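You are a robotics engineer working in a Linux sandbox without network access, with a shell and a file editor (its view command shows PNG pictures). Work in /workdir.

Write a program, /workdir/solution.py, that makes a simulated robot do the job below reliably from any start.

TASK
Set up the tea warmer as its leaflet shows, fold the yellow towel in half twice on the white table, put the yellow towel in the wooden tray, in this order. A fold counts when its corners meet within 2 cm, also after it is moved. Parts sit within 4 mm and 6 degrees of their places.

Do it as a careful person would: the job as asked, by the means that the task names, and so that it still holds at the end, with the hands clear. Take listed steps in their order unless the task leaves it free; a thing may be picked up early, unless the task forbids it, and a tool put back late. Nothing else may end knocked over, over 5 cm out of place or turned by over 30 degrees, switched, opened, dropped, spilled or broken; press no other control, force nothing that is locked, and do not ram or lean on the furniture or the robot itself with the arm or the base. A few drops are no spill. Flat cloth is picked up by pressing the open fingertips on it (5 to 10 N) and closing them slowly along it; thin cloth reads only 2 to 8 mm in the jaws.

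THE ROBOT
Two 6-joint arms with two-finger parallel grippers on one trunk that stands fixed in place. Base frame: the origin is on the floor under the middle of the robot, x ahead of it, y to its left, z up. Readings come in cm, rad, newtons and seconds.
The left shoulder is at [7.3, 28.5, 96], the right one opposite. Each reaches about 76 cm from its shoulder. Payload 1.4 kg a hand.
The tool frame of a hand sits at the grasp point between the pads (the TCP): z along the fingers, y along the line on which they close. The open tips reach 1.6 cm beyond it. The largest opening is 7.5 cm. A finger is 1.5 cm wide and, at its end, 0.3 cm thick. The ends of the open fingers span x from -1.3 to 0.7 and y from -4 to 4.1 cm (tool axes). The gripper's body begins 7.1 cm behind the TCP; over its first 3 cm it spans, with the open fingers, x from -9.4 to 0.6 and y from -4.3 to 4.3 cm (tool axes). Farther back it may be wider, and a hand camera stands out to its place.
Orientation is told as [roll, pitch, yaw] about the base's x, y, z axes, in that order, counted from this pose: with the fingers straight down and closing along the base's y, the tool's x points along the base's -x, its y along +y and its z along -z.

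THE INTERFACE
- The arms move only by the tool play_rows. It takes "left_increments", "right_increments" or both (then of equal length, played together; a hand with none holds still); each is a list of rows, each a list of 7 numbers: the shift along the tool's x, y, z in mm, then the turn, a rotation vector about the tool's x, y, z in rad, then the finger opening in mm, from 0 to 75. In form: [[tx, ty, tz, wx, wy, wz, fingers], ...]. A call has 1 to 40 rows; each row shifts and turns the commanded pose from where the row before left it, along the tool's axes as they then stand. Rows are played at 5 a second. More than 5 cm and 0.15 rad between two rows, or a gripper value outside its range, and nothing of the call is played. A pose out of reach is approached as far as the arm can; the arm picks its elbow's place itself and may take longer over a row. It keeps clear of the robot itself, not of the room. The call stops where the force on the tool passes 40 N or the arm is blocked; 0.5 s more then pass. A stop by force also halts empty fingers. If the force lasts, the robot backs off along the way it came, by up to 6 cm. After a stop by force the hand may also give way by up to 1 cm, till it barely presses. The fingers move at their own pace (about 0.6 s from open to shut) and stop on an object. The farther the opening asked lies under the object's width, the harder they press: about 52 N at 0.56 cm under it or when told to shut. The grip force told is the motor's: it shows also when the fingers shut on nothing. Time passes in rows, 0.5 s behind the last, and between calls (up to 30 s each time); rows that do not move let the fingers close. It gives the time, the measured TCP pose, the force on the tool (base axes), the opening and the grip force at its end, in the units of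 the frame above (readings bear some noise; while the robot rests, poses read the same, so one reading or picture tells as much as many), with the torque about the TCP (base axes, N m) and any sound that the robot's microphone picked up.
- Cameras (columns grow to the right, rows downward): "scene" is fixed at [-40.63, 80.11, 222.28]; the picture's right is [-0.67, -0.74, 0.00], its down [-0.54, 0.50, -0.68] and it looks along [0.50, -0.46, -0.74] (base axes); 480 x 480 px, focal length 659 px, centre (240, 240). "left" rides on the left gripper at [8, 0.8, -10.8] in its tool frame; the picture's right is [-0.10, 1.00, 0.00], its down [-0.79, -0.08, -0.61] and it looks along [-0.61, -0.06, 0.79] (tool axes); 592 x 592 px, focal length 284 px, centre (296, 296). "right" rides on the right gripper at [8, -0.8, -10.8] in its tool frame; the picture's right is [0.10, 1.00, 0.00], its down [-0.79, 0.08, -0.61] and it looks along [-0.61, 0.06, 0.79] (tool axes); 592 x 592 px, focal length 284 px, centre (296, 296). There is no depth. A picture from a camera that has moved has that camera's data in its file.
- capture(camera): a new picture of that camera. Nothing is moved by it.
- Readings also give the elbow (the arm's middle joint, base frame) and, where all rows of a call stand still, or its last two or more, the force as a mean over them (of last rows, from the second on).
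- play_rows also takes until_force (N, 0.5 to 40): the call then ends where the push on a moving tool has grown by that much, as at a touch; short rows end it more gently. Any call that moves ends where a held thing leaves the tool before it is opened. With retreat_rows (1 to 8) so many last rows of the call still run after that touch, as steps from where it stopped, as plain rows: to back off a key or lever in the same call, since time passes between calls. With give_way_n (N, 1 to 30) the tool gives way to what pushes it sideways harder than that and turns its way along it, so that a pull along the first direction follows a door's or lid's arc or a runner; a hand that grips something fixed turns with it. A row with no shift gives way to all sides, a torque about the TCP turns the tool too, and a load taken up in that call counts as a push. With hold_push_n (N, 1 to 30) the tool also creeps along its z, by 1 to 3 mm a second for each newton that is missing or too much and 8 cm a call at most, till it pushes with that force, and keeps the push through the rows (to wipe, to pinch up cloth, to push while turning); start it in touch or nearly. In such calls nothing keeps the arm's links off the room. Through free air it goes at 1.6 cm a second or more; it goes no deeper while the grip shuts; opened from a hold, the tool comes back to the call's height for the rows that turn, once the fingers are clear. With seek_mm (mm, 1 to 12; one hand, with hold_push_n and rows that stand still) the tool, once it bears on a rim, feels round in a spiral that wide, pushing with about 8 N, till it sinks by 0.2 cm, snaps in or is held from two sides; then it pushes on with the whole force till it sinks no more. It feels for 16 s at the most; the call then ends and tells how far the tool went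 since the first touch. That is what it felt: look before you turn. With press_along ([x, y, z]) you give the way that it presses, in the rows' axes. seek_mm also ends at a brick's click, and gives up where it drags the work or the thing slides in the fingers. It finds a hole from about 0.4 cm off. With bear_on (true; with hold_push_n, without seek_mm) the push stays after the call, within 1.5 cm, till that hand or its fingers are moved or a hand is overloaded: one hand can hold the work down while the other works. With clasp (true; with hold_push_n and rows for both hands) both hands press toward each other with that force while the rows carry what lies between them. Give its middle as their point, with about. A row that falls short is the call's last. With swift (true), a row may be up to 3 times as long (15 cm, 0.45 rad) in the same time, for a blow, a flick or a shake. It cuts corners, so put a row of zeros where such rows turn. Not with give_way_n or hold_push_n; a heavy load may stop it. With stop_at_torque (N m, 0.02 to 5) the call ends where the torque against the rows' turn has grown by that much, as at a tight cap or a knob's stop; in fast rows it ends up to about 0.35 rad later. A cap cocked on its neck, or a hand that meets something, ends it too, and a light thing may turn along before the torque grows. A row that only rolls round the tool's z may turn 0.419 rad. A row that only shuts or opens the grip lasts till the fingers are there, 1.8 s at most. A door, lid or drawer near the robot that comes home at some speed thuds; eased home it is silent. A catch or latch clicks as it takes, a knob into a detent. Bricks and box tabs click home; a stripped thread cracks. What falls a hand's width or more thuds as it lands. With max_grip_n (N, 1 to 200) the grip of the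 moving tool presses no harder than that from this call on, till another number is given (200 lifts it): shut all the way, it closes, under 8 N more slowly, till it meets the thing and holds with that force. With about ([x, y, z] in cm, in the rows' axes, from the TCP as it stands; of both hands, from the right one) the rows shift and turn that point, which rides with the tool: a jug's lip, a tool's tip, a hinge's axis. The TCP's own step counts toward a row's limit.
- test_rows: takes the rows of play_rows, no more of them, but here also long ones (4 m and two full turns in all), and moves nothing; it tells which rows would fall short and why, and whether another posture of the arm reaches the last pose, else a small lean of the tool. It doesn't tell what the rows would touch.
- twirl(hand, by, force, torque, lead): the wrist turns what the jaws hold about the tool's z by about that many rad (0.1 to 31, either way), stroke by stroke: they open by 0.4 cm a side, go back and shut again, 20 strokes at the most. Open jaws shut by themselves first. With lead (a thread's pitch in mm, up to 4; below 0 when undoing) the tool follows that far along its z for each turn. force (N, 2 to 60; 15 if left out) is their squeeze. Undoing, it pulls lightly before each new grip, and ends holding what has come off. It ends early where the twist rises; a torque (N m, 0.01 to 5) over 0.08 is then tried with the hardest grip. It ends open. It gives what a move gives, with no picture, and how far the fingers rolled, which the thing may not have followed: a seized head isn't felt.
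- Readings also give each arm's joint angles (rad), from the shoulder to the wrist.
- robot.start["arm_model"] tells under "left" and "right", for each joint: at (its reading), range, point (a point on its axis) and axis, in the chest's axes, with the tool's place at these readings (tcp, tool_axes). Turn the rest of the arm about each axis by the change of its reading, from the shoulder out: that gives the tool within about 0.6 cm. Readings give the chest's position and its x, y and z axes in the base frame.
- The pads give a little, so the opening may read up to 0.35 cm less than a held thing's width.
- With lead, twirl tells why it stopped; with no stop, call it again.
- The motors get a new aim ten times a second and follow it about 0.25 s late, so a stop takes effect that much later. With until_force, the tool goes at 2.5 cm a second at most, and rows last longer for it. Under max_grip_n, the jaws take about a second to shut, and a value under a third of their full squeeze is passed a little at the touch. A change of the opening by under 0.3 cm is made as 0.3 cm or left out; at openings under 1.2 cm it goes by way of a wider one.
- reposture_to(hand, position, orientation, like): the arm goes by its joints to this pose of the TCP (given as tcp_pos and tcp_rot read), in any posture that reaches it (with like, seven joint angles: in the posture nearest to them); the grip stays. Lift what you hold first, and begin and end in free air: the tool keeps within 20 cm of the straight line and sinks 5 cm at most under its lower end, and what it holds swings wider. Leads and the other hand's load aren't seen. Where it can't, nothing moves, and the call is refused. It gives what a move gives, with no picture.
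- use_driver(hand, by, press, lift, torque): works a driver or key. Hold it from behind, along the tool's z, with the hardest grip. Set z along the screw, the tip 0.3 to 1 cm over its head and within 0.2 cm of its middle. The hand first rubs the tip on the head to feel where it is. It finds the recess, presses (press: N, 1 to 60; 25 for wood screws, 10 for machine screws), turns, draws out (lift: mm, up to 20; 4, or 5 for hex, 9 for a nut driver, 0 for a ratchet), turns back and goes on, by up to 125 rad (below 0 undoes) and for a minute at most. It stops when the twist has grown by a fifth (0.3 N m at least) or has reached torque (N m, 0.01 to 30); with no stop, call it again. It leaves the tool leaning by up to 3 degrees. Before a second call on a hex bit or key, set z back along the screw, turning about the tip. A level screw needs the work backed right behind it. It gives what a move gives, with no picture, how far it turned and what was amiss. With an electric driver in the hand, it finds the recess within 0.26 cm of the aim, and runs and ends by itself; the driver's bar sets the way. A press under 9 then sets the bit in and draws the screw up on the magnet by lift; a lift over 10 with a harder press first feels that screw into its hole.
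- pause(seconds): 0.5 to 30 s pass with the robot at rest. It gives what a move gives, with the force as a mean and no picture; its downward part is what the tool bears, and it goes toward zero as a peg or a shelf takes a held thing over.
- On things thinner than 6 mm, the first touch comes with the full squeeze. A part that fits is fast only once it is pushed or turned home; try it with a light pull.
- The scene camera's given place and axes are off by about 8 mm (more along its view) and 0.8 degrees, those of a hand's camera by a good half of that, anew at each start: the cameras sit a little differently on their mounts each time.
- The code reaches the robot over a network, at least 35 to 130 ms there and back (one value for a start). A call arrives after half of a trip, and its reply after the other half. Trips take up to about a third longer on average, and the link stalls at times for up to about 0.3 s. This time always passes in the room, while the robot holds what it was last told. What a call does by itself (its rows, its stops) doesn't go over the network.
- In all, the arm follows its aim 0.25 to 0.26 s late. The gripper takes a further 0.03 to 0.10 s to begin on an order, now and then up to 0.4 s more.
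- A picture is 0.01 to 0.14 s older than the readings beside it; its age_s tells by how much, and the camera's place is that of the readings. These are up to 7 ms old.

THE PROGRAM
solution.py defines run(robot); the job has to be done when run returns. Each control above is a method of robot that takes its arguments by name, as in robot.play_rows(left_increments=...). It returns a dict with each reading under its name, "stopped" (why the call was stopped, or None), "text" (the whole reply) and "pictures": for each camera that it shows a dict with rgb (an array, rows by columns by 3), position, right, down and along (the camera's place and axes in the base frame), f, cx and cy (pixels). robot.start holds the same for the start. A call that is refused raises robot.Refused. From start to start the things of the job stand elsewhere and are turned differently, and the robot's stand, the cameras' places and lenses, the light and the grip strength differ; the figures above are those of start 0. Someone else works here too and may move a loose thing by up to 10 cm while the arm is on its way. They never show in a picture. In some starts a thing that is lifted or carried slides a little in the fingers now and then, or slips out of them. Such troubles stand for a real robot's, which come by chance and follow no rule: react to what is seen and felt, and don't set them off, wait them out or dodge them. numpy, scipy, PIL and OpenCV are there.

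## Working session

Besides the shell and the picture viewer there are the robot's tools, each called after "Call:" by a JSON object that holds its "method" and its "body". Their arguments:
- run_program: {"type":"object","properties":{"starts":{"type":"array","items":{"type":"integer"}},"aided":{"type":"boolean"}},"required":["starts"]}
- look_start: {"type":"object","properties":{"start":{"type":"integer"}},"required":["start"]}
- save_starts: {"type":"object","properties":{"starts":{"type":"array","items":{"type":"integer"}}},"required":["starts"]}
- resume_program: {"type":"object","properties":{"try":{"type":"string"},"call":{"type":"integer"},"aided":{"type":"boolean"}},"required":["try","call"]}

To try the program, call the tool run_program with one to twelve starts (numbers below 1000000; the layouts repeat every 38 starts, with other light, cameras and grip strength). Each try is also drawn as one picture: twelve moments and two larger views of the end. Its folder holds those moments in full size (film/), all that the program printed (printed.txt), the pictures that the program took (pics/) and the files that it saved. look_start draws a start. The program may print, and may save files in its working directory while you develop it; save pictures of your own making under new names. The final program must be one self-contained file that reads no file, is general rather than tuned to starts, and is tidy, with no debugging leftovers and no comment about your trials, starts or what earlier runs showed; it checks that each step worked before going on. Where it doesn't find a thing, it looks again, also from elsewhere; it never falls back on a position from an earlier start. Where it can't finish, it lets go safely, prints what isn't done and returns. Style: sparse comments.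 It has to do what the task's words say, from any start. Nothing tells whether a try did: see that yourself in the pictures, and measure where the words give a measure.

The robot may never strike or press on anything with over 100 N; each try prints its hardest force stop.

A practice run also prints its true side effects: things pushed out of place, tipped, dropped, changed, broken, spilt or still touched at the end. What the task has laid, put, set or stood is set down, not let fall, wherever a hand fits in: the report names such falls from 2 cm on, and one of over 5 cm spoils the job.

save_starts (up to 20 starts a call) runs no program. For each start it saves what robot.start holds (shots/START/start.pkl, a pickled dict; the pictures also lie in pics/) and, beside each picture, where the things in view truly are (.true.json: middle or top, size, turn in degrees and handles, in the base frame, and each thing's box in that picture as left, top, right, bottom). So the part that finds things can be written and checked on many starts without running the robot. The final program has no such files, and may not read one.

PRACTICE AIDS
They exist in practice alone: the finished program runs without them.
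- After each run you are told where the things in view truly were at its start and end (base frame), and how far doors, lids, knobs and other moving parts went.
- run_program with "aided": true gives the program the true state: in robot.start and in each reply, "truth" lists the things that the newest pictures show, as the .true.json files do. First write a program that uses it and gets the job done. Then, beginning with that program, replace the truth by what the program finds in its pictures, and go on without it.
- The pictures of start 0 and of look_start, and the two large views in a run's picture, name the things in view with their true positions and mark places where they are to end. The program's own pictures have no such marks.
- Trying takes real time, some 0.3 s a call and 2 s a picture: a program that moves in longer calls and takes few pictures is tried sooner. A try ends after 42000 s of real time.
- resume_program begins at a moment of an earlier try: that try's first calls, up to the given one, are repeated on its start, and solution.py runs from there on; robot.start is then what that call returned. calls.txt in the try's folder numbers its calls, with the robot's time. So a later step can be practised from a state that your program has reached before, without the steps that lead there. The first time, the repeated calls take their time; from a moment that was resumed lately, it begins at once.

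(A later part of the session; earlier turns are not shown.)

```bash
cd /workdir && ls && wc -l src/*.py && cat src/g_towel.py
```

```text
__pycache__
dev
pics
runs
shots
solution.py
src
start0
tools
view
   231 src/a_core.py
   181 src/b_shapes.py
   426 src/c_vision.py
   169 src/d_motion.py
   376 src/e_tea.py
   104 src/f_cloth.py
   617 src/g_towel.py
    22 src/h_run.py
  2126 total


# ---------------------------------------------------------------- the towel

TOWEL_SEARCH_POSES = [(42, 28, 101, 0, 20), (44, 16, 98, -25, 25), (38, 2, 98, -30, 15), (38, 34, 96, 25, 15),
                      (48, 40, 98, 10, 30), (30, 20, 100, 0, 0)]
PRESS = 9
CLEAR = 0.6
WIDE, NARROW = 4.2, 1.8  # the stroke of the jaws that pushes up a ridge
DROOP = ((1.2, 1.5, 1.8, 2.1, 2.5, 3.0, 4.0),  # for each length that juts over the rim: how far inside and how high it ends
         (0.3, 0.9, 1.5, 1.9, 2.1, 2.2, 3.2),
         (4.0, 3.5, 2.9, 2.2, 1.5, 0.8, 0.6))


def tip_pose(tip, *angles):
    return aim(tip - aim(0, *angles)[:3, :3] @ FINGERTIP, *angles)


def sidelong(tip, yaw, lean, roll, opening=0.0):
    """Pose of a hand that is rolled toward its left, by the tip of the lower finger."""
    R = Rot.from_euler('yxz', [-lean, -roll, yaw], degrees=True).as_matrix() @ DOWNWARD
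    return pose(tip - R @ (FINGERTIP + [0, opening and opening / 2 + 0.15, 0]), R)


def tip_of(arm):
    return apply(arm.pose, FINGERTIP)


def on_table(p, height=0.0):
    return np.r_[p[:2], TABLE + height]


def bearing_of(v):
    return np.degrees(np.arctan2(v[1], v[0]))


def leftward(v):
    return v[::-1] * [-1, 1]


def ordered(corners):
    return corners[[np.argmax(corners @ way) for way in ((-1, 1), (-1, -1), (1, -1), (1, 1))]]


def sides(C):
    """Depth and width of an outline."""
    return norm([C[3] + C[2] - C[1] - C[0], C[0] + C[3] - C[1] - C[2]], axis=1) / 2


class Sheet:
    """The towel as it was surveyed, and where it lies now."""

    def __init__(self, plan, corners, height):
        self.plan, self.height = plan, height
        self.origin = self.middle = corners.mean(0)
        self.outline, self.angle = corners - self.origin, 0.0

    def place(self, offsets):
        return self.middle + turned(offsets, self.angle)

    def follow(self, plan):
        patch = grid(*np.ptp(self.outline, axis=0)[:, None] * [-0.5, 0.5] + [-4, 4], 0.7)
        middle, angle, likeness = self.plan.match(plan, self.origin, patch, self.middle, self.angle, BY_OUTLINE)
        log('RESULT located', middle.round(1), round(angle, 1), round(likeness, 2))
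        if likeness > 0.75:
            self.middle, self.angle = middle, angle
        return likeness > 0.75

    def spot(self, plan, offset, guess, bearing):
        """Where the check pattern shows that point of the sheet to be."""
        patch = turned(grid((-3, 7), (-9, 9), 0.4), bearing)
        return self.plan.match(plan, self.origin + offset, patch, guess, self.angle, BY_PATTERN)[0]


class Towel:
    def __init__(self, worker):
        self.worker, self.world, self.tray = worker, worker.world, worker.things['tray']
        self.left, self.right = worker.arms
        self.corners = self.sheet = self.size = None
        self.brink = None  # nearer than this, cloth may hang over the table's edge
        self.roll = {arm: 0.0 for arm in worker.arms}

    # -- seeing

    def plan(self, arm, view, height, brink=None):
        hiding = [thing for thing in self.world.known() if thing.colour != 'white']
        plan = Plan(view, self.world.rendering(view, arm, hiding)[1] == 0, TABLE + height, brink or self.brink or MAP_ORIGIN[0])
        debug_plan(self, plan)
        return plan

    def see(self, arm, height=0.15):
        view = self.worker.look(arm)
        if arm is self.left and (self.tray.pose is None or self.tray in view.lost and view.sizes[self.tray] > 60):
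            self.world.find(view, arm, self.tray, (25, 0), (78, 68))
        return self.plan(arm, view, height)

    def find(self):
        arm, largest_area = self.left, 0
        for distance, yaw in ((42, -45), (34, -20)):
            self.worker.travel(arm, self.worker.viewpoint(arm, self.worker.things['warmer'].pose[:3, 3] + 7 * UP, distance, yaw))
            self.worker.look(arm)
        for count, (x, y, z, yaw, lean) in enumerate(TOWEL_SEARCH_POSES):
            if count >= 4 and self.tray.pose is not None and self.corners is not None:
                return
            self.worker.travel(arm, aim((x, y, z), yaw, lean))
            plan = self.see(arm)
            arm.opening = 0.0
            if plan.cloth.sum() > max(largest_area, 3000):
                self.corners, largest_area = plan.box(), plan.cloth.sum()
        if self.tray.pose is None or self.corners is None:
            raise Failed('cannot find the ' + ('tray' if self.tray.pose is None else 'towel'))

    def survey(self, height=0.15, tries=3):
        """Measures the towel's outline from above."""
        arm = self.left
        arm.opening = 0.0
        for yaw in (0, -20, 20)[:tries]:
            self.worker.travel(arm, self.worker.overview(arm, np.insert(self.corners, 2, TABLE, axis=1), yaw))
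            plan = self.see(arm, height)
            if plan.cloth.sum() < 3000:
                self.find()
                continue
            self.corners = plan.box()
            corners = [plan.corner(self.corners, i) for i in range(4)]
            if all(corner is not None for corner in corners):
                self.corners = np.array(corners)
                debug_corners(self, 'survey')
                return plan
        debug_corners(self, 'rough')
        return plan

    def locate(self, arm):
        sheet, arm.opening = self.sheet, 0.0
        for distance, yaw in ((32, -45), (38, -20), (38, -70)):
            self.worker.travel(arm, self.worker.viewpoint(arm, on_table(sheet.middle + [2, 0]), distance, yaw * arm.sign))
            if sheet.follow(self.see(arm, sheet.height)):
                return
        raise Moved

    # -- handling

    def lean_for(self, arm, point, yaw, least=0):
        """The least lean with which the fingertips get there."""
        leans = np.arange(least, 41, 4)
        room = arm.room([tip_pose(on_table(point, 1), yaw, lean) for lean in leans])
        return leans[np.argmax(np.r_[room[:-1], 1] > 0.08)]

    def hand_at(self, arm, point, height, yaw, least=0):
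        return arm.within_reach([tip_pose(on_table(point, height), yaw, self.lean_for(arm, point, yaw, least))], FINGERTIP)[0]

    def press(self, arm, at, force=PRESS):
        self.worker.move(arm, raised(at, 2.2), 2.5)
        self.worker.settle(arm, raised(at, 0.9), 0.15, 0.4, 3)
        self.bear(arm, force)

    def bear(self, arm, force):
        """Presses down with both fingertips."""
        worker, options = self.worker, dict(hold_push_n=force, press_along=(-arm.pose[2, :3]).tolist())
        worker.jaws(arm, *[arm.opening] * 10, **options)
        slopes = [arm.pose[2, 1]]  # dev
        for _ in range(2):  # the push rolls the soft wrist, and one fingertip would not bear
            slope = arm.pose[2, 1] - np.radians(self.roll[arm])
            if abs(slope) > 0.004:
                level = nudged(arm.reading @ pose(FINGERTIP), np.r_[0, 0, 0, np.cross(UP, arm.pose[:3, 1]) * slope]) @ pose(-FINGERTIP)
                worker.play({arm: rows_between(arm.reading, [level] * 2, [arm.opening] * 2, [2, 3])}, **options)
                slopes.append(arm.pose[2, 1])  # dev
        log('   press', arm.side, self.worker.robot.n, tip_of(arm).round(1), 'slope', np.degrees(slopes).round(1), arm.force[2])

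    def ease(self, arms, height=0.2):
        """The arms are soft: this takes the push off till the fingertips are just clear."""
        clear = {arm: arm.pose[2, 3] + height for arm in arms}
        for _ in range(10):
            low = [arm for arm in arms if arm.pose[2, 3] < clear[arm]]
            if not low:
                return
            self.worker.follow({arm: [raised(arm.pose, max(0.35, arm.force[2] / 4 - 1))] for arm in low}, 1.0)

    def slide_jaws(self, arms, opening, pace=3, drift=np.zeros(3)):
        """Sets the jaws slowly, while the hand shifts by the drift for each cm that they close."""
        for _ in range(3):
            count, rows = max(int(pace * max(abs(arm.width - opening) for arm in arms)), 1), {}
            for arm in arms:
                arm.opening, widths = opening, np.r_[np.linspace(arm.width, opening, count + 1), [opening] * 3]
                steps = np.outer(-np.diff(widths), drift @ arm.pose[:3, :3])
                rows[arm] = (10 * np.c_[steps, 0 * steps, widths[1:]]).tolist()
            if not self.worker.play(rows, max_grip_n=200):
                return

    def carry(self, paths, speed):
        self.worker.follow({arm: arm.within_reach(path, FINGERTIP) for arm, path in paths.items()}, speed)
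        debug_hang(self, list(paths))

    def nearer_hand(self):
        """Chooses a hand for the middle of the towel, and parks the other."""
        arm, other = sorted(self.worker.arms, key=lambda arm: norm(self.sheet.middle - arm.points[0, :2]) - 2 * arm.sign)
        self.worker.park(other)
        return arm

    def shove(self, arm, point, shift, swing=0.0):
        """Presses the open fingertips on the towel at that point, and moves and turns them."""
        worker, arm.opening, yaw = self.worker, 7.0, arm.bearing(point) - swing / 2
        lean = max(self.lean_for(arm, point, yaw), self.lean_for(arm, point + shift, yaw + swing))
        start = self.hand_at(arm, point, self.sheet.height, yaw, lean)
        worker.travel(arm, raised(start, 4))
        self.press(arm, start, 4 + abs(swing) / 16)
        tip, move = arm.pose @ pose(FINGERTIP), np.r_[shift * 1.1, 0, 0, 0, np.radians(swing)]
        self.carry({arm: [nudged(tip, move * s) @ pose(-FINGERTIP) for s in (0.25, 0.5, 0.75, 1)]}, 1.0)
        worker.lift(arm, 6)

    def slide(self, arm, goal, angle, near=2.0, straight=7.0):
        """Slides and turns the towel on the table."""
        sheet = self.sheet
        for _ in range(6):
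            if norm(goal - sheet.middle) < near and abs(angle - sheet.angle) < straight:
                return
            shift, swing = goal - sheet.middle, np.clip(1.1 * (angle - sheet.angle), -60, 60)
            self.shove(arm, sheet.middle + shift * (0.8 if abs(swing) < 10 else 0), shift, swing)
            sheet.middle, sheet.angle = sheet.middle + shift, sheet.angle + swing * 0.72
            self.locate(arm)
            result(self, 'slid %d' % swing)

    def smooth_out(self):
        """Pulls the far half of the towel away from a ridge across its middle."""
        sheet, arm = self.sheet, self.nearer_hand()
        self.shove(arm, sheet.middle + [4, 0], np.array([5.5, 0]))
        sheet.middle = sheet.middle + [3, 0]
        self.locate(arm)
        if arm is self.right:
            self.worker.park(arm)
        log('RESULT   flattened', (truth_of(self)[0][[3, 2], 0] - truth_of(self)[0][[0, 1], 0]).round(1), round(truth_of(self)[1]['top_z'] - 74, 1))

    def lay(self, grips, way, length, end, floors, trail=1.2, stretch=0.0, tilt=35):
        """Trails the hanging cloth down that way, so that the hands' middle ends at that place."""
        axis, starts = np.cross(UP, np.r_[way, 0]), {arm: T @ pose(FINGERTIP) for arm, T in grips.items()}
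        here = np.mean([T[:2, 3] for T in starts.values()], axis=0)

        def hand(arm, share, height):
            shift = end - way * trail * length * (1 - share) - here + stretch * unit(starts[arm][:2, 3] - here)
            return nudged(starts[arm], np.r_[shift, height + floors[arm] * share, axis * np.radians(tilt * share)]) @ pose(-FINGERTIP)

        self.carry({arm: [shifted(hand(arm, 0, length + 5.5), np.r_[-3 * way, 0])] for arm in grips}, 1.8)
        angles = np.radians((0, 20, 40, 55, 70, 90))
        self.carry({arm: [hand(arm, np.sin(a), 1.0 + (length - 0.5) * np.cos(a)) for a in angles] for arm in grips}, 1.0)

    def let_go(self, arms, forward, sweep=2.5, opening=3.0):
        """Opens the fingers and brushes the ridge over as they leave."""
        self.slide_jaws(arms, opening, 1)
        steps = np.c_[np.outer((sweep - 1, sweep, sweep + 1), forward), (0.3, 1.3, 5.0)]
        for arm in arms:
            clear = arm.pose[2, 3] + 4
            self.carry({arm: [shifted(arm.pose, step) for step in steps]}, 1.0)
            if arm.pose[2, 3] < clear:
                self.worker.lift(arm, 5)

    def press_on(self, arm, offset, bearing, bias):
        """Presses the open fingertips on either side of a point of the sheet."""
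        sheet, arm.opening = self.sheet, WIDE
        self.worker.travel(arm, self.hand_at(arm, sheet.place(offset), 9, bearing + sheet.angle))
        plan, before = self.see(arm, sheet.height), sheet.middle
        if not sheet.follow(plan) or norm(sheet.middle - before) > 3:
            raise Moved
        point = sheet.spot(plan, offset, sheet.place(offset), bearing)
        self.worker.move(arm, self.hand_at(arm, point, 3, bearing + sheet.angle))
        point = sheet.spot(self.glance(arm)[0], offset, point, bearing)
        self.press(arm, self.hand_at(arm, point + bias, sheet.height, bearing + sheet.angle))
        return point

    def glance(self, arm):
        return self.plan(arm, self.worker.picture(arm), self.sheet.height), tip_of(arm)[:2]

    def lopsided(self, arm, before, point):
        """How much more cloth has come in since an earlier glance under the finger along the tool's y than under the other."""
        plan, tip = self.glance(arm)
        amounts = []
        for outward in np.outer((1, -1), unit(arm.pose[:2, 1])):
            place = before.match(plan, point, turned(grid((3.5, 10), (-4, 4), 0.3), bearing_of(outward)), tip, 0, BY_PATTERN)[0]
            amounts.append((tip - place) @ outward)
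        log('RESULT fed', arm.side, round(self.roll[arm], 1), np.array(amounts))
        return amounts[0] - amounts[1]

    def seat(self, arm, offset, bearing):
        """Presses on the sheet, till the place is right and a short stroke of the jaws shows that both fingertips bear."""
        gain, last, bias = 1.0, 0.0, np.zeros(2)
        for _ in range(8):
            point = self.press_on(arm, offset, bearing, bias)
            plan, tip = self.glance(arm)
            miss = self.sheet.spot(plan, offset, point, bearing) - tip
            log('RESULT miss', arm.side, miss, bias)
            if abs(miss @ arm.pose[:2, 1]) > 0.3:
                bias = np.clip(bias + 0.7 * miss, -1, 1)
            else:
                self.slide_jaws([arm], WIDE - 0.9)
                slip = np.clip(self.lopsided(arm, plan, tip) / 0.9, -1, 1)
                if abs(slip) < 0.4:
                    return plan, tip
                self.slide_jaws([arm], WIDE)
                gain *= 0.6 if slip * last < 0 else 1
                self.roll[arm], last = self.roll[arm] + gain * slip, slip
            self.worker.lift(arm, 6)
        raise Failed('cannot get a hold on the towel')

    def gather(self, offsets, bearing):
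        """Pushes up a ridge between two points of the sheet, and grips it at both; false if that came out uneven."""
< truncated lines 324-377 >
...) - 4, sides(self.corners)
            if sides(self.corners)[0] > self.size[0] - 0.8:
                return
            self.smooth_out()
            self.corners = self.sheet.place(self.sheet.outline)
        raise Failed('the towel does not lie flat')

    def lift_by_middle(self, inset=2.0, askew=12):
        """Brings the towel within reach of both hands, which then take it at the middle of its sides."""
        for _ in range(6):
            try:
                if self.sheet is None:
                    self.find()
                    self.measure()
                side = (self.sheet.outline[0] + self.sheet.outline[3]) / 2
                offsets = {arm: arm.sign * (side - inset * unit(side)) - [0.1, 0.5] for arm in self.worker.arms}
                bearing = bearing_of(side) - 90 - askew
                self.slide(self.left, self.within_both_reach(offsets, bearing), bearing_of(self.rim(0)[1]) - bearing_of(side))
                if self.gather(offsets, bearing):
                    return
                self.smooth_out()
            except Moved:
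                log('RESULT ! towel moved')
                self.worker.withdraw()
                self.sheet = None
        raise Failed('cannot gather the towel')

    def first_fold(self, jut=2.3):
        """Both hands gather a ridge across the middle, lift it and lay the hanging towel down toward the robot."""
        worker, arms = self.worker, self.worker.arms
        self.lift_by_middle()
        C = self.sheet.outline
        side, half = (C[0] + C[3]) / 2, norm(C[3] + C[2] - C[1] - C[0]) / 4
        crease = max(self.brink + 5, self.tray.pose[0, 3] - 16, 32)
        point, left = self.rim(crease + half / 2)
        forward, tips = -leftward(left), [tip_of(arm) for arm in arms]
        end = point + left * (jut - norm(side)) - forward * (half / 2 - 2)
        square = upright(np.mean(tips, axis=0), bearing_of(left) - bearing_of(tips[0] - tips[1])) @ pose(-np.mean(tips, axis=0))
        grips = {arm: raised(square @ arm.pose, -2) for arm in arms}
        self.carry({arm: [raised(arm.pose, z) for z in (0.5 * half, half + 1)] for arm in arms}, 1.8)
        self.lay(grips, -forward, half - 2, end, {self.left: 2.5, self.right: 0}, stretch=0.4)
        self.let_go(arms, -forward, 1.5, 2.0)
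        self.corners = end + np.array([(0, 1), (0, -1), (1, -1), (1, 1)]) * [half, norm(side)] @ np.array([forward, left]) - 2 * forward
        worker.park(self.right)
        self.corners = self.strip()
        if abs(sides(self.corners) - self.size * [0.5, 1] + [0, jut]).max() > 3:
            raise Failed('the first fold came out askew')

    def strip(self):
        """The once folded towel's corners, taken from the part that lies flat."""
        plan = self.survey(0.4, 1)
        point, inward = self.rim(self.corners[:, 0].mean())
        plan.cloth &= (map_points(np.moveaxis(np.indices(MAP_SHAPE), 0, -1)) - point) @ inward < -9
        C = plan.box()
        left = unit(C[0] + C[3] - C[1] - C[2])
        C[[0, 3]] += np.outer((point - C[[0, 3]]) @ inward / (left @ inward), left)
        log('RESULT strip', sides(C).round(1), C.ravel().round(1), truth_of(self)[0][:, :2].ravel())
        return C

    def jut(self, x):
        """How much of the lower layer juts over the tray's rim at that x, as seen from inside the tray."""
        view = self.worker.look(self.left, self.tray)
        (point, inward), along, lengths = self.rim(x), np.arange(-5, 5, 0.1), np.arange(1.2, 4, 0.05)
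        inside, height = (np.interp(lengths, DROOP[0], values) for values in DROOP[1:])
        places = np.r_[point, TABLE] - along[:, None, None] * np.r_[leftward(inward), 0] + np.c_[np.outer(inside, inward), height]
        cloth = not_wood(cv2.remap(view.image, (view.project(places)[0] - 0.5).astype(np.float32), None, cv2.INTER_LINEAR))
        im = view.rgb.copy()  # dev
        for q, c in zip(view.project(places)[0][::10, ::4].reshape(-1, 2), cloth[::10, ::4].ravel()): cv2.circle(im, (int(q[0]), int(q[1])), 1, (0, 0, 255) if c else (255, 0, 0), -1)  # dev
        cv2.imwrite('plan_%03d.jpg' % self.worker.robot.n, im[:330, 150:480, ::-1])  # dev
        juts = 1.2 + 0.05 * cloth.sum(1)
        log('RESULT jut', self.worker.robot.n, np.round([np.median(juts[abs(along - a) < 0.8]) for a in (-4, -2, 0, 2, 4)], 2), 'true', truth_of(self)[0][[0, 3], 0] - x, (truth_of(self)[0][[0, 3], :2] - point) @ inward, truth_of(self)[0][[0, 3], 2] - 74, 'cam', ((view.pose[:2, 3] - point) @ inward).round(1), (view.pose[2, 3] - 74).round(1))
        return np.median(juts[abs(along) < 1.5])

    def shift_strip(self, x, distance):
        """Draws the towel that much farther over the rim, or back from it."""
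        worker, arm = self.worker, self.left
        point, inward = self.rim(x + 1)
        arm.opening, at = 0.0, self.hand_at(arm, point - (9 if distance > 0 else 26) * inward, 0.4, bearing_of(inward) - 90, 12)
        worker.travel(arm, raised(at, 4))
        self.press(arm, at, 4)
        before = arm.pose  # dev
        way = inward * np.sign(distance)
        goal = shifted(arm.pose, np.r_[way * (abs(distance) + 0.3), 0])
        for _ in range(3):
            if gap(arm.pose, goal)[:2] @ way > 0.1:
                worker.move(arm, goal, 0.5)
        log('RESULT drawn', round(distance, 2), (arm.pose - before)[:3, 3])
        worker.lift(arm, 6)

    def scoop(self, x, lean, roll=55, opening=3.6, best=1.8, low=1.4):
        """Slips one finger under the end that lies on the tray's rim, and grips both layers."""
        worker, arm, missed = self.worker, self.left, False

        def hand(u, z):
            point, inward = self.rim(x)
            return sidelong(on_table(point + u * inward, z), bearing_of(inward) - 90, lean, roll, opening)

        for attempt in range(8):
            arm.opening = opening
            worker.travel(arm, hand(6, 4))
            excess = self.jut(x) - best
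            if excess > 0.4 and attempt % 4 < 3:  # a longer end droops, and the finger would only push it away
                self.shift_strip(x, -min(excess, 1.2))
            elif excess < -0.5 + 0.4 * missed and attempt % 4 < 3:
                self.shift_strip(x, 0.8)
                missed = False
            else:
                worker.move(arm, hand(3.2, 2.8))
                worker.settle(arm, hand(3.2, low), 0.2, 0.2)
                debug_scoop(self, x, 'start')
                worker.move(arm, hand(0.15, low), 0.5)
                debug_scoop(self, x, 'in')
                self.slide_jaws([arm], 0.0, 2, np.r_[self.rim(x)[1], 0] * np.cos(np.radians(roll)) / 2)
                debug_scoop(self, x, 'shut')
                if arm.width > 0.13:
                    return
                self.slide_jaws([arm], 1.5, 2)
                worker.move(arm, hand(4.5, 2.8), 0.8)
                missed = True
        raise Failed('cannot get a hold on the end of the towel')

    def overhang(self, arm, forward, hold, guess):
        """How far beyond the fingertips the held flap will end, by its stripes right under the camera."""
        sheet, (plan, tip) = self.sheet, (self.see(arm, 1.3), tip_of(arm)[:2])
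        C, back = sheet.outline, (tip - apply(arm.pose, arm.mount[:3, 3])[:2]) @ forward
        left = unit(C[0] + C[3])
        point, angle = C[0] + hold * unit(C[3] - C[0]) - (back + guess) * left, bearing_of(forward) - bearing_of(left)
        place, twist, likeness = sheet.plan.match(plan, sheet.origin + point, grid((-2, 5), (-3.5, 3.5), 0.25), tip - back * forward, angle, BY_PATTERN)
        beyond = (place + turned(C[0] - point, angle) - tip) @ forward
        log('RESULT overhang', round(guess, 1), round(beyond, 2), (place - tip + back * forward).round(2), round(twist - angle), round(likeness, 2), 'back', round(back, 1))
        return beyond if likeness > 0.4 else guess

    def second_fold(self, hold=10.4, h=9, lag=45, flap=3.9, land=1.5, sweep=4.5, aside=-1.6, stroke=1.6, brush=2.1):
        """The left hand takes the end off the rim and carries it over to the other end."""
        arm, C = self.left, self.corners.copy()
        forward, across = unit(C[1] + C[2] - C[0] - C[3]), unit(C[1] - C[2])
        yaw, lean, rolls = bearing_of(forward) + 90, 20, np.arange(15, 32, 4)
        room = arm.room([sidelong(on_table(C[2] + hold * across - 3 * forward, 3), yaw, lean, roll) for roll in rolls])
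        roll = rolls[np.argmax(np.r_[room[:-1], 1] > 0.15)]

        def hand(point, ahead, z, roll=lag):
            return sidelong(on_table(point + ahead * forward, z), yaw, lean, roll)

        self.scoop(C[3, 0] - hold - 0.2, lean)
        start = tip_of(arm)[:2]
        self.carry({arm: [hand(start, *step) for step in ((0, 6), (2, h - 1), (6, h), (16, h - 1))]}, 1.5)
        seen = self.see(arm, 0.4).corner(C, 2, 6.0)
        log('RESULT far corner', roll, C[2] - truth_of(self)[0][2, :2], seen is not None and seen - truth_of(self)[0][2, :2])
        end = (C[2] if seen is None else seen) + (hold + aside) * across
        self.carry({arm: [hand(end, -flap - 5, 4.5), hand(end, -flap - 1.8, 2.3)]}, 1.0)
        flap = self.overhang(arm, forward, hold + aside, flap)
        goal = end - forward * (flap - 0.4)
        self.carry({arm: [hand(goal, -0.2, 2.3)]}, 0.5)
        self.carry({arm: [hand(goal, 0, 2.1, roll), hand(goal, 0, land, roll)]}, 1.0)
        tip = tip_of(arm)  # dev
        self.let_go([arm], forward, sweep)
        log('RESULT landed', (tip - on_table(goal)).round(1), (truth_of(self)[0] - tip)[:, :2].ravel().round(1))
        result(self, 'released')
        arm.opening, edge = 0.0, end - (hold + aside - 2) * across
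        self.carry({arm: [hand(edge, ahead, z, 32) for ahead, z in ((-1, 7), (-8, 6), (-7, stroke + 0.3), (0.5, stroke), (1.5, 6))]}, 1.2)
        result(self, 'stroked')
        corner = edge + across * (norm(C[1] - C[2]) - 2)
        steps = ((-8, -8, 6), (-8, -8, brush), (-4, -4, brush), (0, 0.5, brush), (1, 1, 6))
        self.carry({arm: [hand(corner + near * across, ahead, z, 20) for near, ahead, z in steps]}, 1.0)
        C[[0, 3]] = (C[[0, 3]] + C[[1, 2]]) / 2
        self.corners = C
        self.sheet = Sheet(self.survey(0.8, 1), self.corners, 0.8)
        log('RESULT folded', sides(self.corners).round(1))
        if abs(sides(self.corners) - self.size / 2).max() > 3:
            raise Failed('the second fold came out askew')

    def turn_round(self, push=3):
        """Turns the folded towel's first crease toward the tray: drawn by that side, the layers stay together."""
        sheet = self.sheet
        C, inward, arm = self.corners, self.rim(sheet.middle[0])[1], self.nearer_hand()
        goal = sheet.middle + [np.clip(self.tray.pose[0, 3] - sheet.middle[0], -push, push), 0]
        try:
            self.slide(arm, goal, wrap(bearing_of(inward) - bearing_of(C[0] + C[1] - C[2] - C[3])), 5, 12)
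        except Moved:
            self.worker.withdraw()
            return self.find()
        self.corners = ordered(sheet.place(sheet.outline))
        if arm is self.right:
            self.worker.park(arm)

    def take(self, inside, roll, opening=3.6):
        """Slips one finger along the table under the folded towel's left side, and grips all its layers."""
        worker, arm, C = self.worker, self.left, self.corners
        out, point = unit(C[0] + C[3] - C[1] - C[2]), (C[0] + C[3]) / 2
        arm.opening, yaw = 0.0, bearing_of(out) - 90
        worker.travel(arm, worker.viewpoint(arm, on_table(point - 2 * out), 22, yaw - 90))
        beyond = self.see(arm, 0.8).edge(point, out)
        if beyond is None:
            return False
        point, arm.opening = point + out * beyond, opening

        def hand(ahead, z):
            return arm.within_reach([sidelong(on_table(point + out * ahead, z), yaw, 15, roll, opening)], FINGERTIP)[0]

        worker.travel(arm, hand(2, 5))
        worker.move(arm, hand(1.2, 2))
        worker.settle(arm, hand(1.2, 0.6), 0.2, 0.3, 2)
        push = dict(hold_push_n=2, press_along=(-arm.pose[2, :3]).tolist())
        T = arm.pose  # dev
        worker.jaws(arm, *[opening] * 6, **push)
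        log('RESULT touched', round(beyond, 1), (arm.pose - T)[:3, 3], arm.force)
        worker.move(arm, shifted(arm.pose, np.r_[-out * (1.2 + inside), 0]), 0.5, **push)
        log('RESULT under', (arm.pose - T)[:3, 3], arm.force)
        debug_picture(self, arm)
        self.ease([arm])
        self.slide_jaws([arm], 0.0, 2)
        log('RESULT taken', arm.width); result(self, 'taken')
        if arm.width > 0.15:
            return True
        worker.jaws(arm, opening, opening)
        worker.move(arm, hand(2, 5))
        return False

    def into_tray(self, roll=58, inside=1.2, high=5.5, final=14.7):
        """Draws the folded towel over the rim."""
        arm, lean = self.left, 15
        self.turn_round()
        result(self, 'turned')
        for deeper in (0, 0.5, 1.0):
            if self.take(inside + deeper, roll):
                break
            self.survey(0.8)
        else:
            raise Failed('cannot get a hold on the folded towel')
        middle = self.tray.pose[0, 3]
        rim, inward = self.rim(np.clip(tip_of(arm)[0], middle - 1, middle + 1))

        def over(u, z, roll):
            return sidelong(on_table(rim + u * inward, z), bearing_of(inward) - 90, lean, roll)

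        self.carry({arm: [raised(arm.pose, 1), over(-7, 3, roll), over(-2, high, roll), over(8, high, roll)]}, 1.2)
        result(self, 'on rim')
        self.carry({arm: [over(final + 0.8, high - 0.5, roll)]}, 1.2)
        result(self, 'inside')
        self.carry({arm: [over(final + 0.2, 3, 25), over(final, 1.8, 20)]}, 1.0)
        self.slide_jaws([arm], 1.6, 1)
        self.carry({arm: [shifted(arm.pose, np.r_[inward * u, z]) for u, z in ((1, 1.5), (3.5, 3.5), (5, 8))]}, 1.0)
        log('RESULT tail', ((truth_of(self)[0][:, :2] - rim) @ inward).round(1), truth_of(self)[0][:, 2] - 74)
        for _ in range(3):
            covered, draped = self.in_tray()
            log('RESULT in tray', round(covered, 2), round(draped, 2))
            if covered < 0.3:
                break
            if draped < 0.1:
                return
            self.shove(arm, self.tray.pose[:2, 3] + inward, 2 * inward)
        raise Failed('the towel does not lie inside the tray')

    def in_tray(self):
        """The shares of the tray's floor and of its right wall's top that are covered."""
        arm, (point, inward) = self.left, self.rim(self.tray.pose[0, 3])
        arm.opening = 0.0
        self.worker.travel(arm, self.worker.viewpoint(arm, on_table(point + 5 * inward), 28, 20))
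        view, axes = self.worker.look(arm), np.array([leftward(inward), inward])
        places = (np.insert(point + grid((-12, 12), across, 0.3) @ axes, 2, TABLE + z, axis=1) for across, z in (((1, 19), 1), ((-0.4, -0.2), 2.5)))
        return [np.mean(lookup(not_wood(view.image), view.project(X)[0])) for X in places]
```

```bash
cd /workdir && sed -n 320,380p src/g_towel.py && cat src/h_run.py && cat /tmp/oh2.py 2>/dev/null | head -60
```

```text
            self.roll[arm] += 0.3 * slips[arm]
            self.worker.lift(arm, 6)
        return False

    def uneven(self, arm, outward):
        """How much farther the gathered towel reaches on one side of the fingers than on the other."""
        plan, tip = self.plan(arm, self.worker.picture(arm), 0.15, MAP_ORIGIN[0]), tip_of(arm)[:2]
        outward, length = unit(outward), self.size[0] / 2 - 2.5
        near, far = (plan.edge(tip - 1.5 * outward + length * way, way, span=4.5) for way in np.outer((1, -1), arm.sign * leftward(outward)))
        log('RESULT ends', near, far)
        ends = [2 * end for end in (near, far) if end is not None]  # one may be hidden, or hang over the table's edge
        return min(map(abs, ends + ([near - far] if len(ends) == 2 else [])), default=0.0)

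    def rim(self, x):
        """The point of the inner edge of the tray's right wall at that x, and the way into the tray."""
        inward = heading(wrap(yaw_of(self.tray.pose), 180) + 90)[:2]
        point = self.tray.pose[:2, 3] - 9.9 * inward
        return point - leftward(inward) * (x - point[0]) / inward[1], inward

    def within_both_reach(self, offsets, bearing):
        """The farthest place for the towel's middle where both hands get at it."""
        sheet = self.sheet
        point, inward = self.rim(sheet.middle[0])
        room = (point - sheet.middle) @ inward - self.size[1] / 2
        aside = room - np.clip(0.6 + room / 2, 1.2, 2.2)  # toward the tray, away from the dish
        for pull in np.arange(0, 9.5, 0.5):
            goal = sheet.middle + [-pull, aside]
            poses = [self.hand_at(arm, goal + offsets[arm], z, bearing - 90 * arm.sign) for arm in offsets for z in (0, 5)]
            if self.world.clearance(poses, 5.0).min() > 1.3 and min(-T[2, 2] for T in poses) > 0.88:
                break
        return goal

    def measure(self):
        """Surveys the spread towel; where it seems to have got shorter, it is smoothed out first."""
        for _ in range(4):
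            self.sheet = Sheet(self.survey(), self.corners, 0.15)
            if self.size is None:
                self.brink, self.size = self.corners[:2, 0].min() - 4, sides(self.corners)
            if sides(self.corners)[0] > self.size[0] - 0.8:
                return
            self.smooth_out()
            self.corners = self.sheet.place(self.sheet.outline)
        raise Failed('the towel does not lie flat')

    def lift_by_middle(self, inset=2.0, askew=12):
        """Brings the towel within reach of both hands, which then take it at the middle of its sides."""
        for _ in range(6):
            try:
                if self.sheet is None:
                    self.find()
                    self.measure()
                side = (self.sheet.outline[0] + self.sheet.outline[3]) / 2
                offsets = {arm: arm.sign * (side - inset * unit(side)) - [0.1, 0.5] for arm in self.worker.arms}
                bearing = bearing_of(side) - 90 - askew
                self.slide(self.left, self.within_both_reach(offsets, bearing), bearing_of(self.rim(0)[1]) - bearing_of(side))
                if self.gather(offsets, bearing):
                    return
                self.smooth_out()
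            except Moved:
                log('RESULT ! towel moved')
                self.worker.withdraw()


# ---------------------------------------------------------------- the job

def run(robot):
    worker = Worker(robot)
    tea, towel = TeaWarmer(worker), Towel(worker)
    steps = [('set up the tea warmer', tea.set_up), ('fold the towel in half', towel.first_fold),
             ('fold it in half again', towel.second_fold), ('put the towel in the tray', towel.into_tray),
             ('make sure that the tea warmer still stands', tea.check)]
    try:
        for arm in worker.arms:
            worker.calibrate(arm)
        worker.park(worker.left)
        while steps:
            steps[0][1]()
            debug_step(worker, tea, towel, len(steps))
            steps.pop(0)
    except Exception as trouble:
        log(traceback.format_exc())
        print('Stopped: %s. Not done: %s.' % (trouble, '; '.join(name for name, _ in steps)))
    worker.withdraw()
exec(open('/tmp/oh.py').read())
fin=np.array([(d['rel'][[0,3]]@d['forward']).mean() for d in D])
def est(d,dx=0,patch=((-2,5),(-3.5,3.5)),px=0,stages=BY_PATTERN,plan=None,guess=3.9):
    S=d['sheet']; C=S['outline']; tip=d['tip'][:2]; fw=d['forward']; back=(tip-apply(d['arm'],d['mount'][:3,3])[:2])@fw
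    left=unit(C[0]+C[3]); point=C[0]+(d['hold']+px)*unit(C[3]-C[0])-(back+guess)*left; angle=bearing_of(fw)-bearing_of(left)
    place,tw,lk=S['plan'].match(plan or d['plan'],S['origin']+point,grid(*patch,.25),tip-back*fw+(dx-px)*leftward(fw),angle,stages)
    return (place+turned(C[0]-point,angle)-tip)@fw,lk,(place-tip)@leftward(fw)+px,tw-angle
def rep(tag,**k):
    R=np.array([est(d,**k) for d in D]); e=R[:,0]-fin
    print(tag,'bias %.2f sd %.2f max %.2f lk %.2f/%.2f x %.2f+-%.2f'%(e.mean(),e.std(),abs(e-e.mean()).max(),R[:,1].mean(),R[:,1].min(),R[:,2].mean(),R[:,2].std())); return R
if __name__=='__main__':
    print('const sd',fin.std().round(2), fin.mean().round(2))
    rep('now')
    for dx in (1.7,-1.7):
        for px in (0,-2,-4,2):
            rep(f'dx {dx} px {px}',dx=dx,px=px)
```

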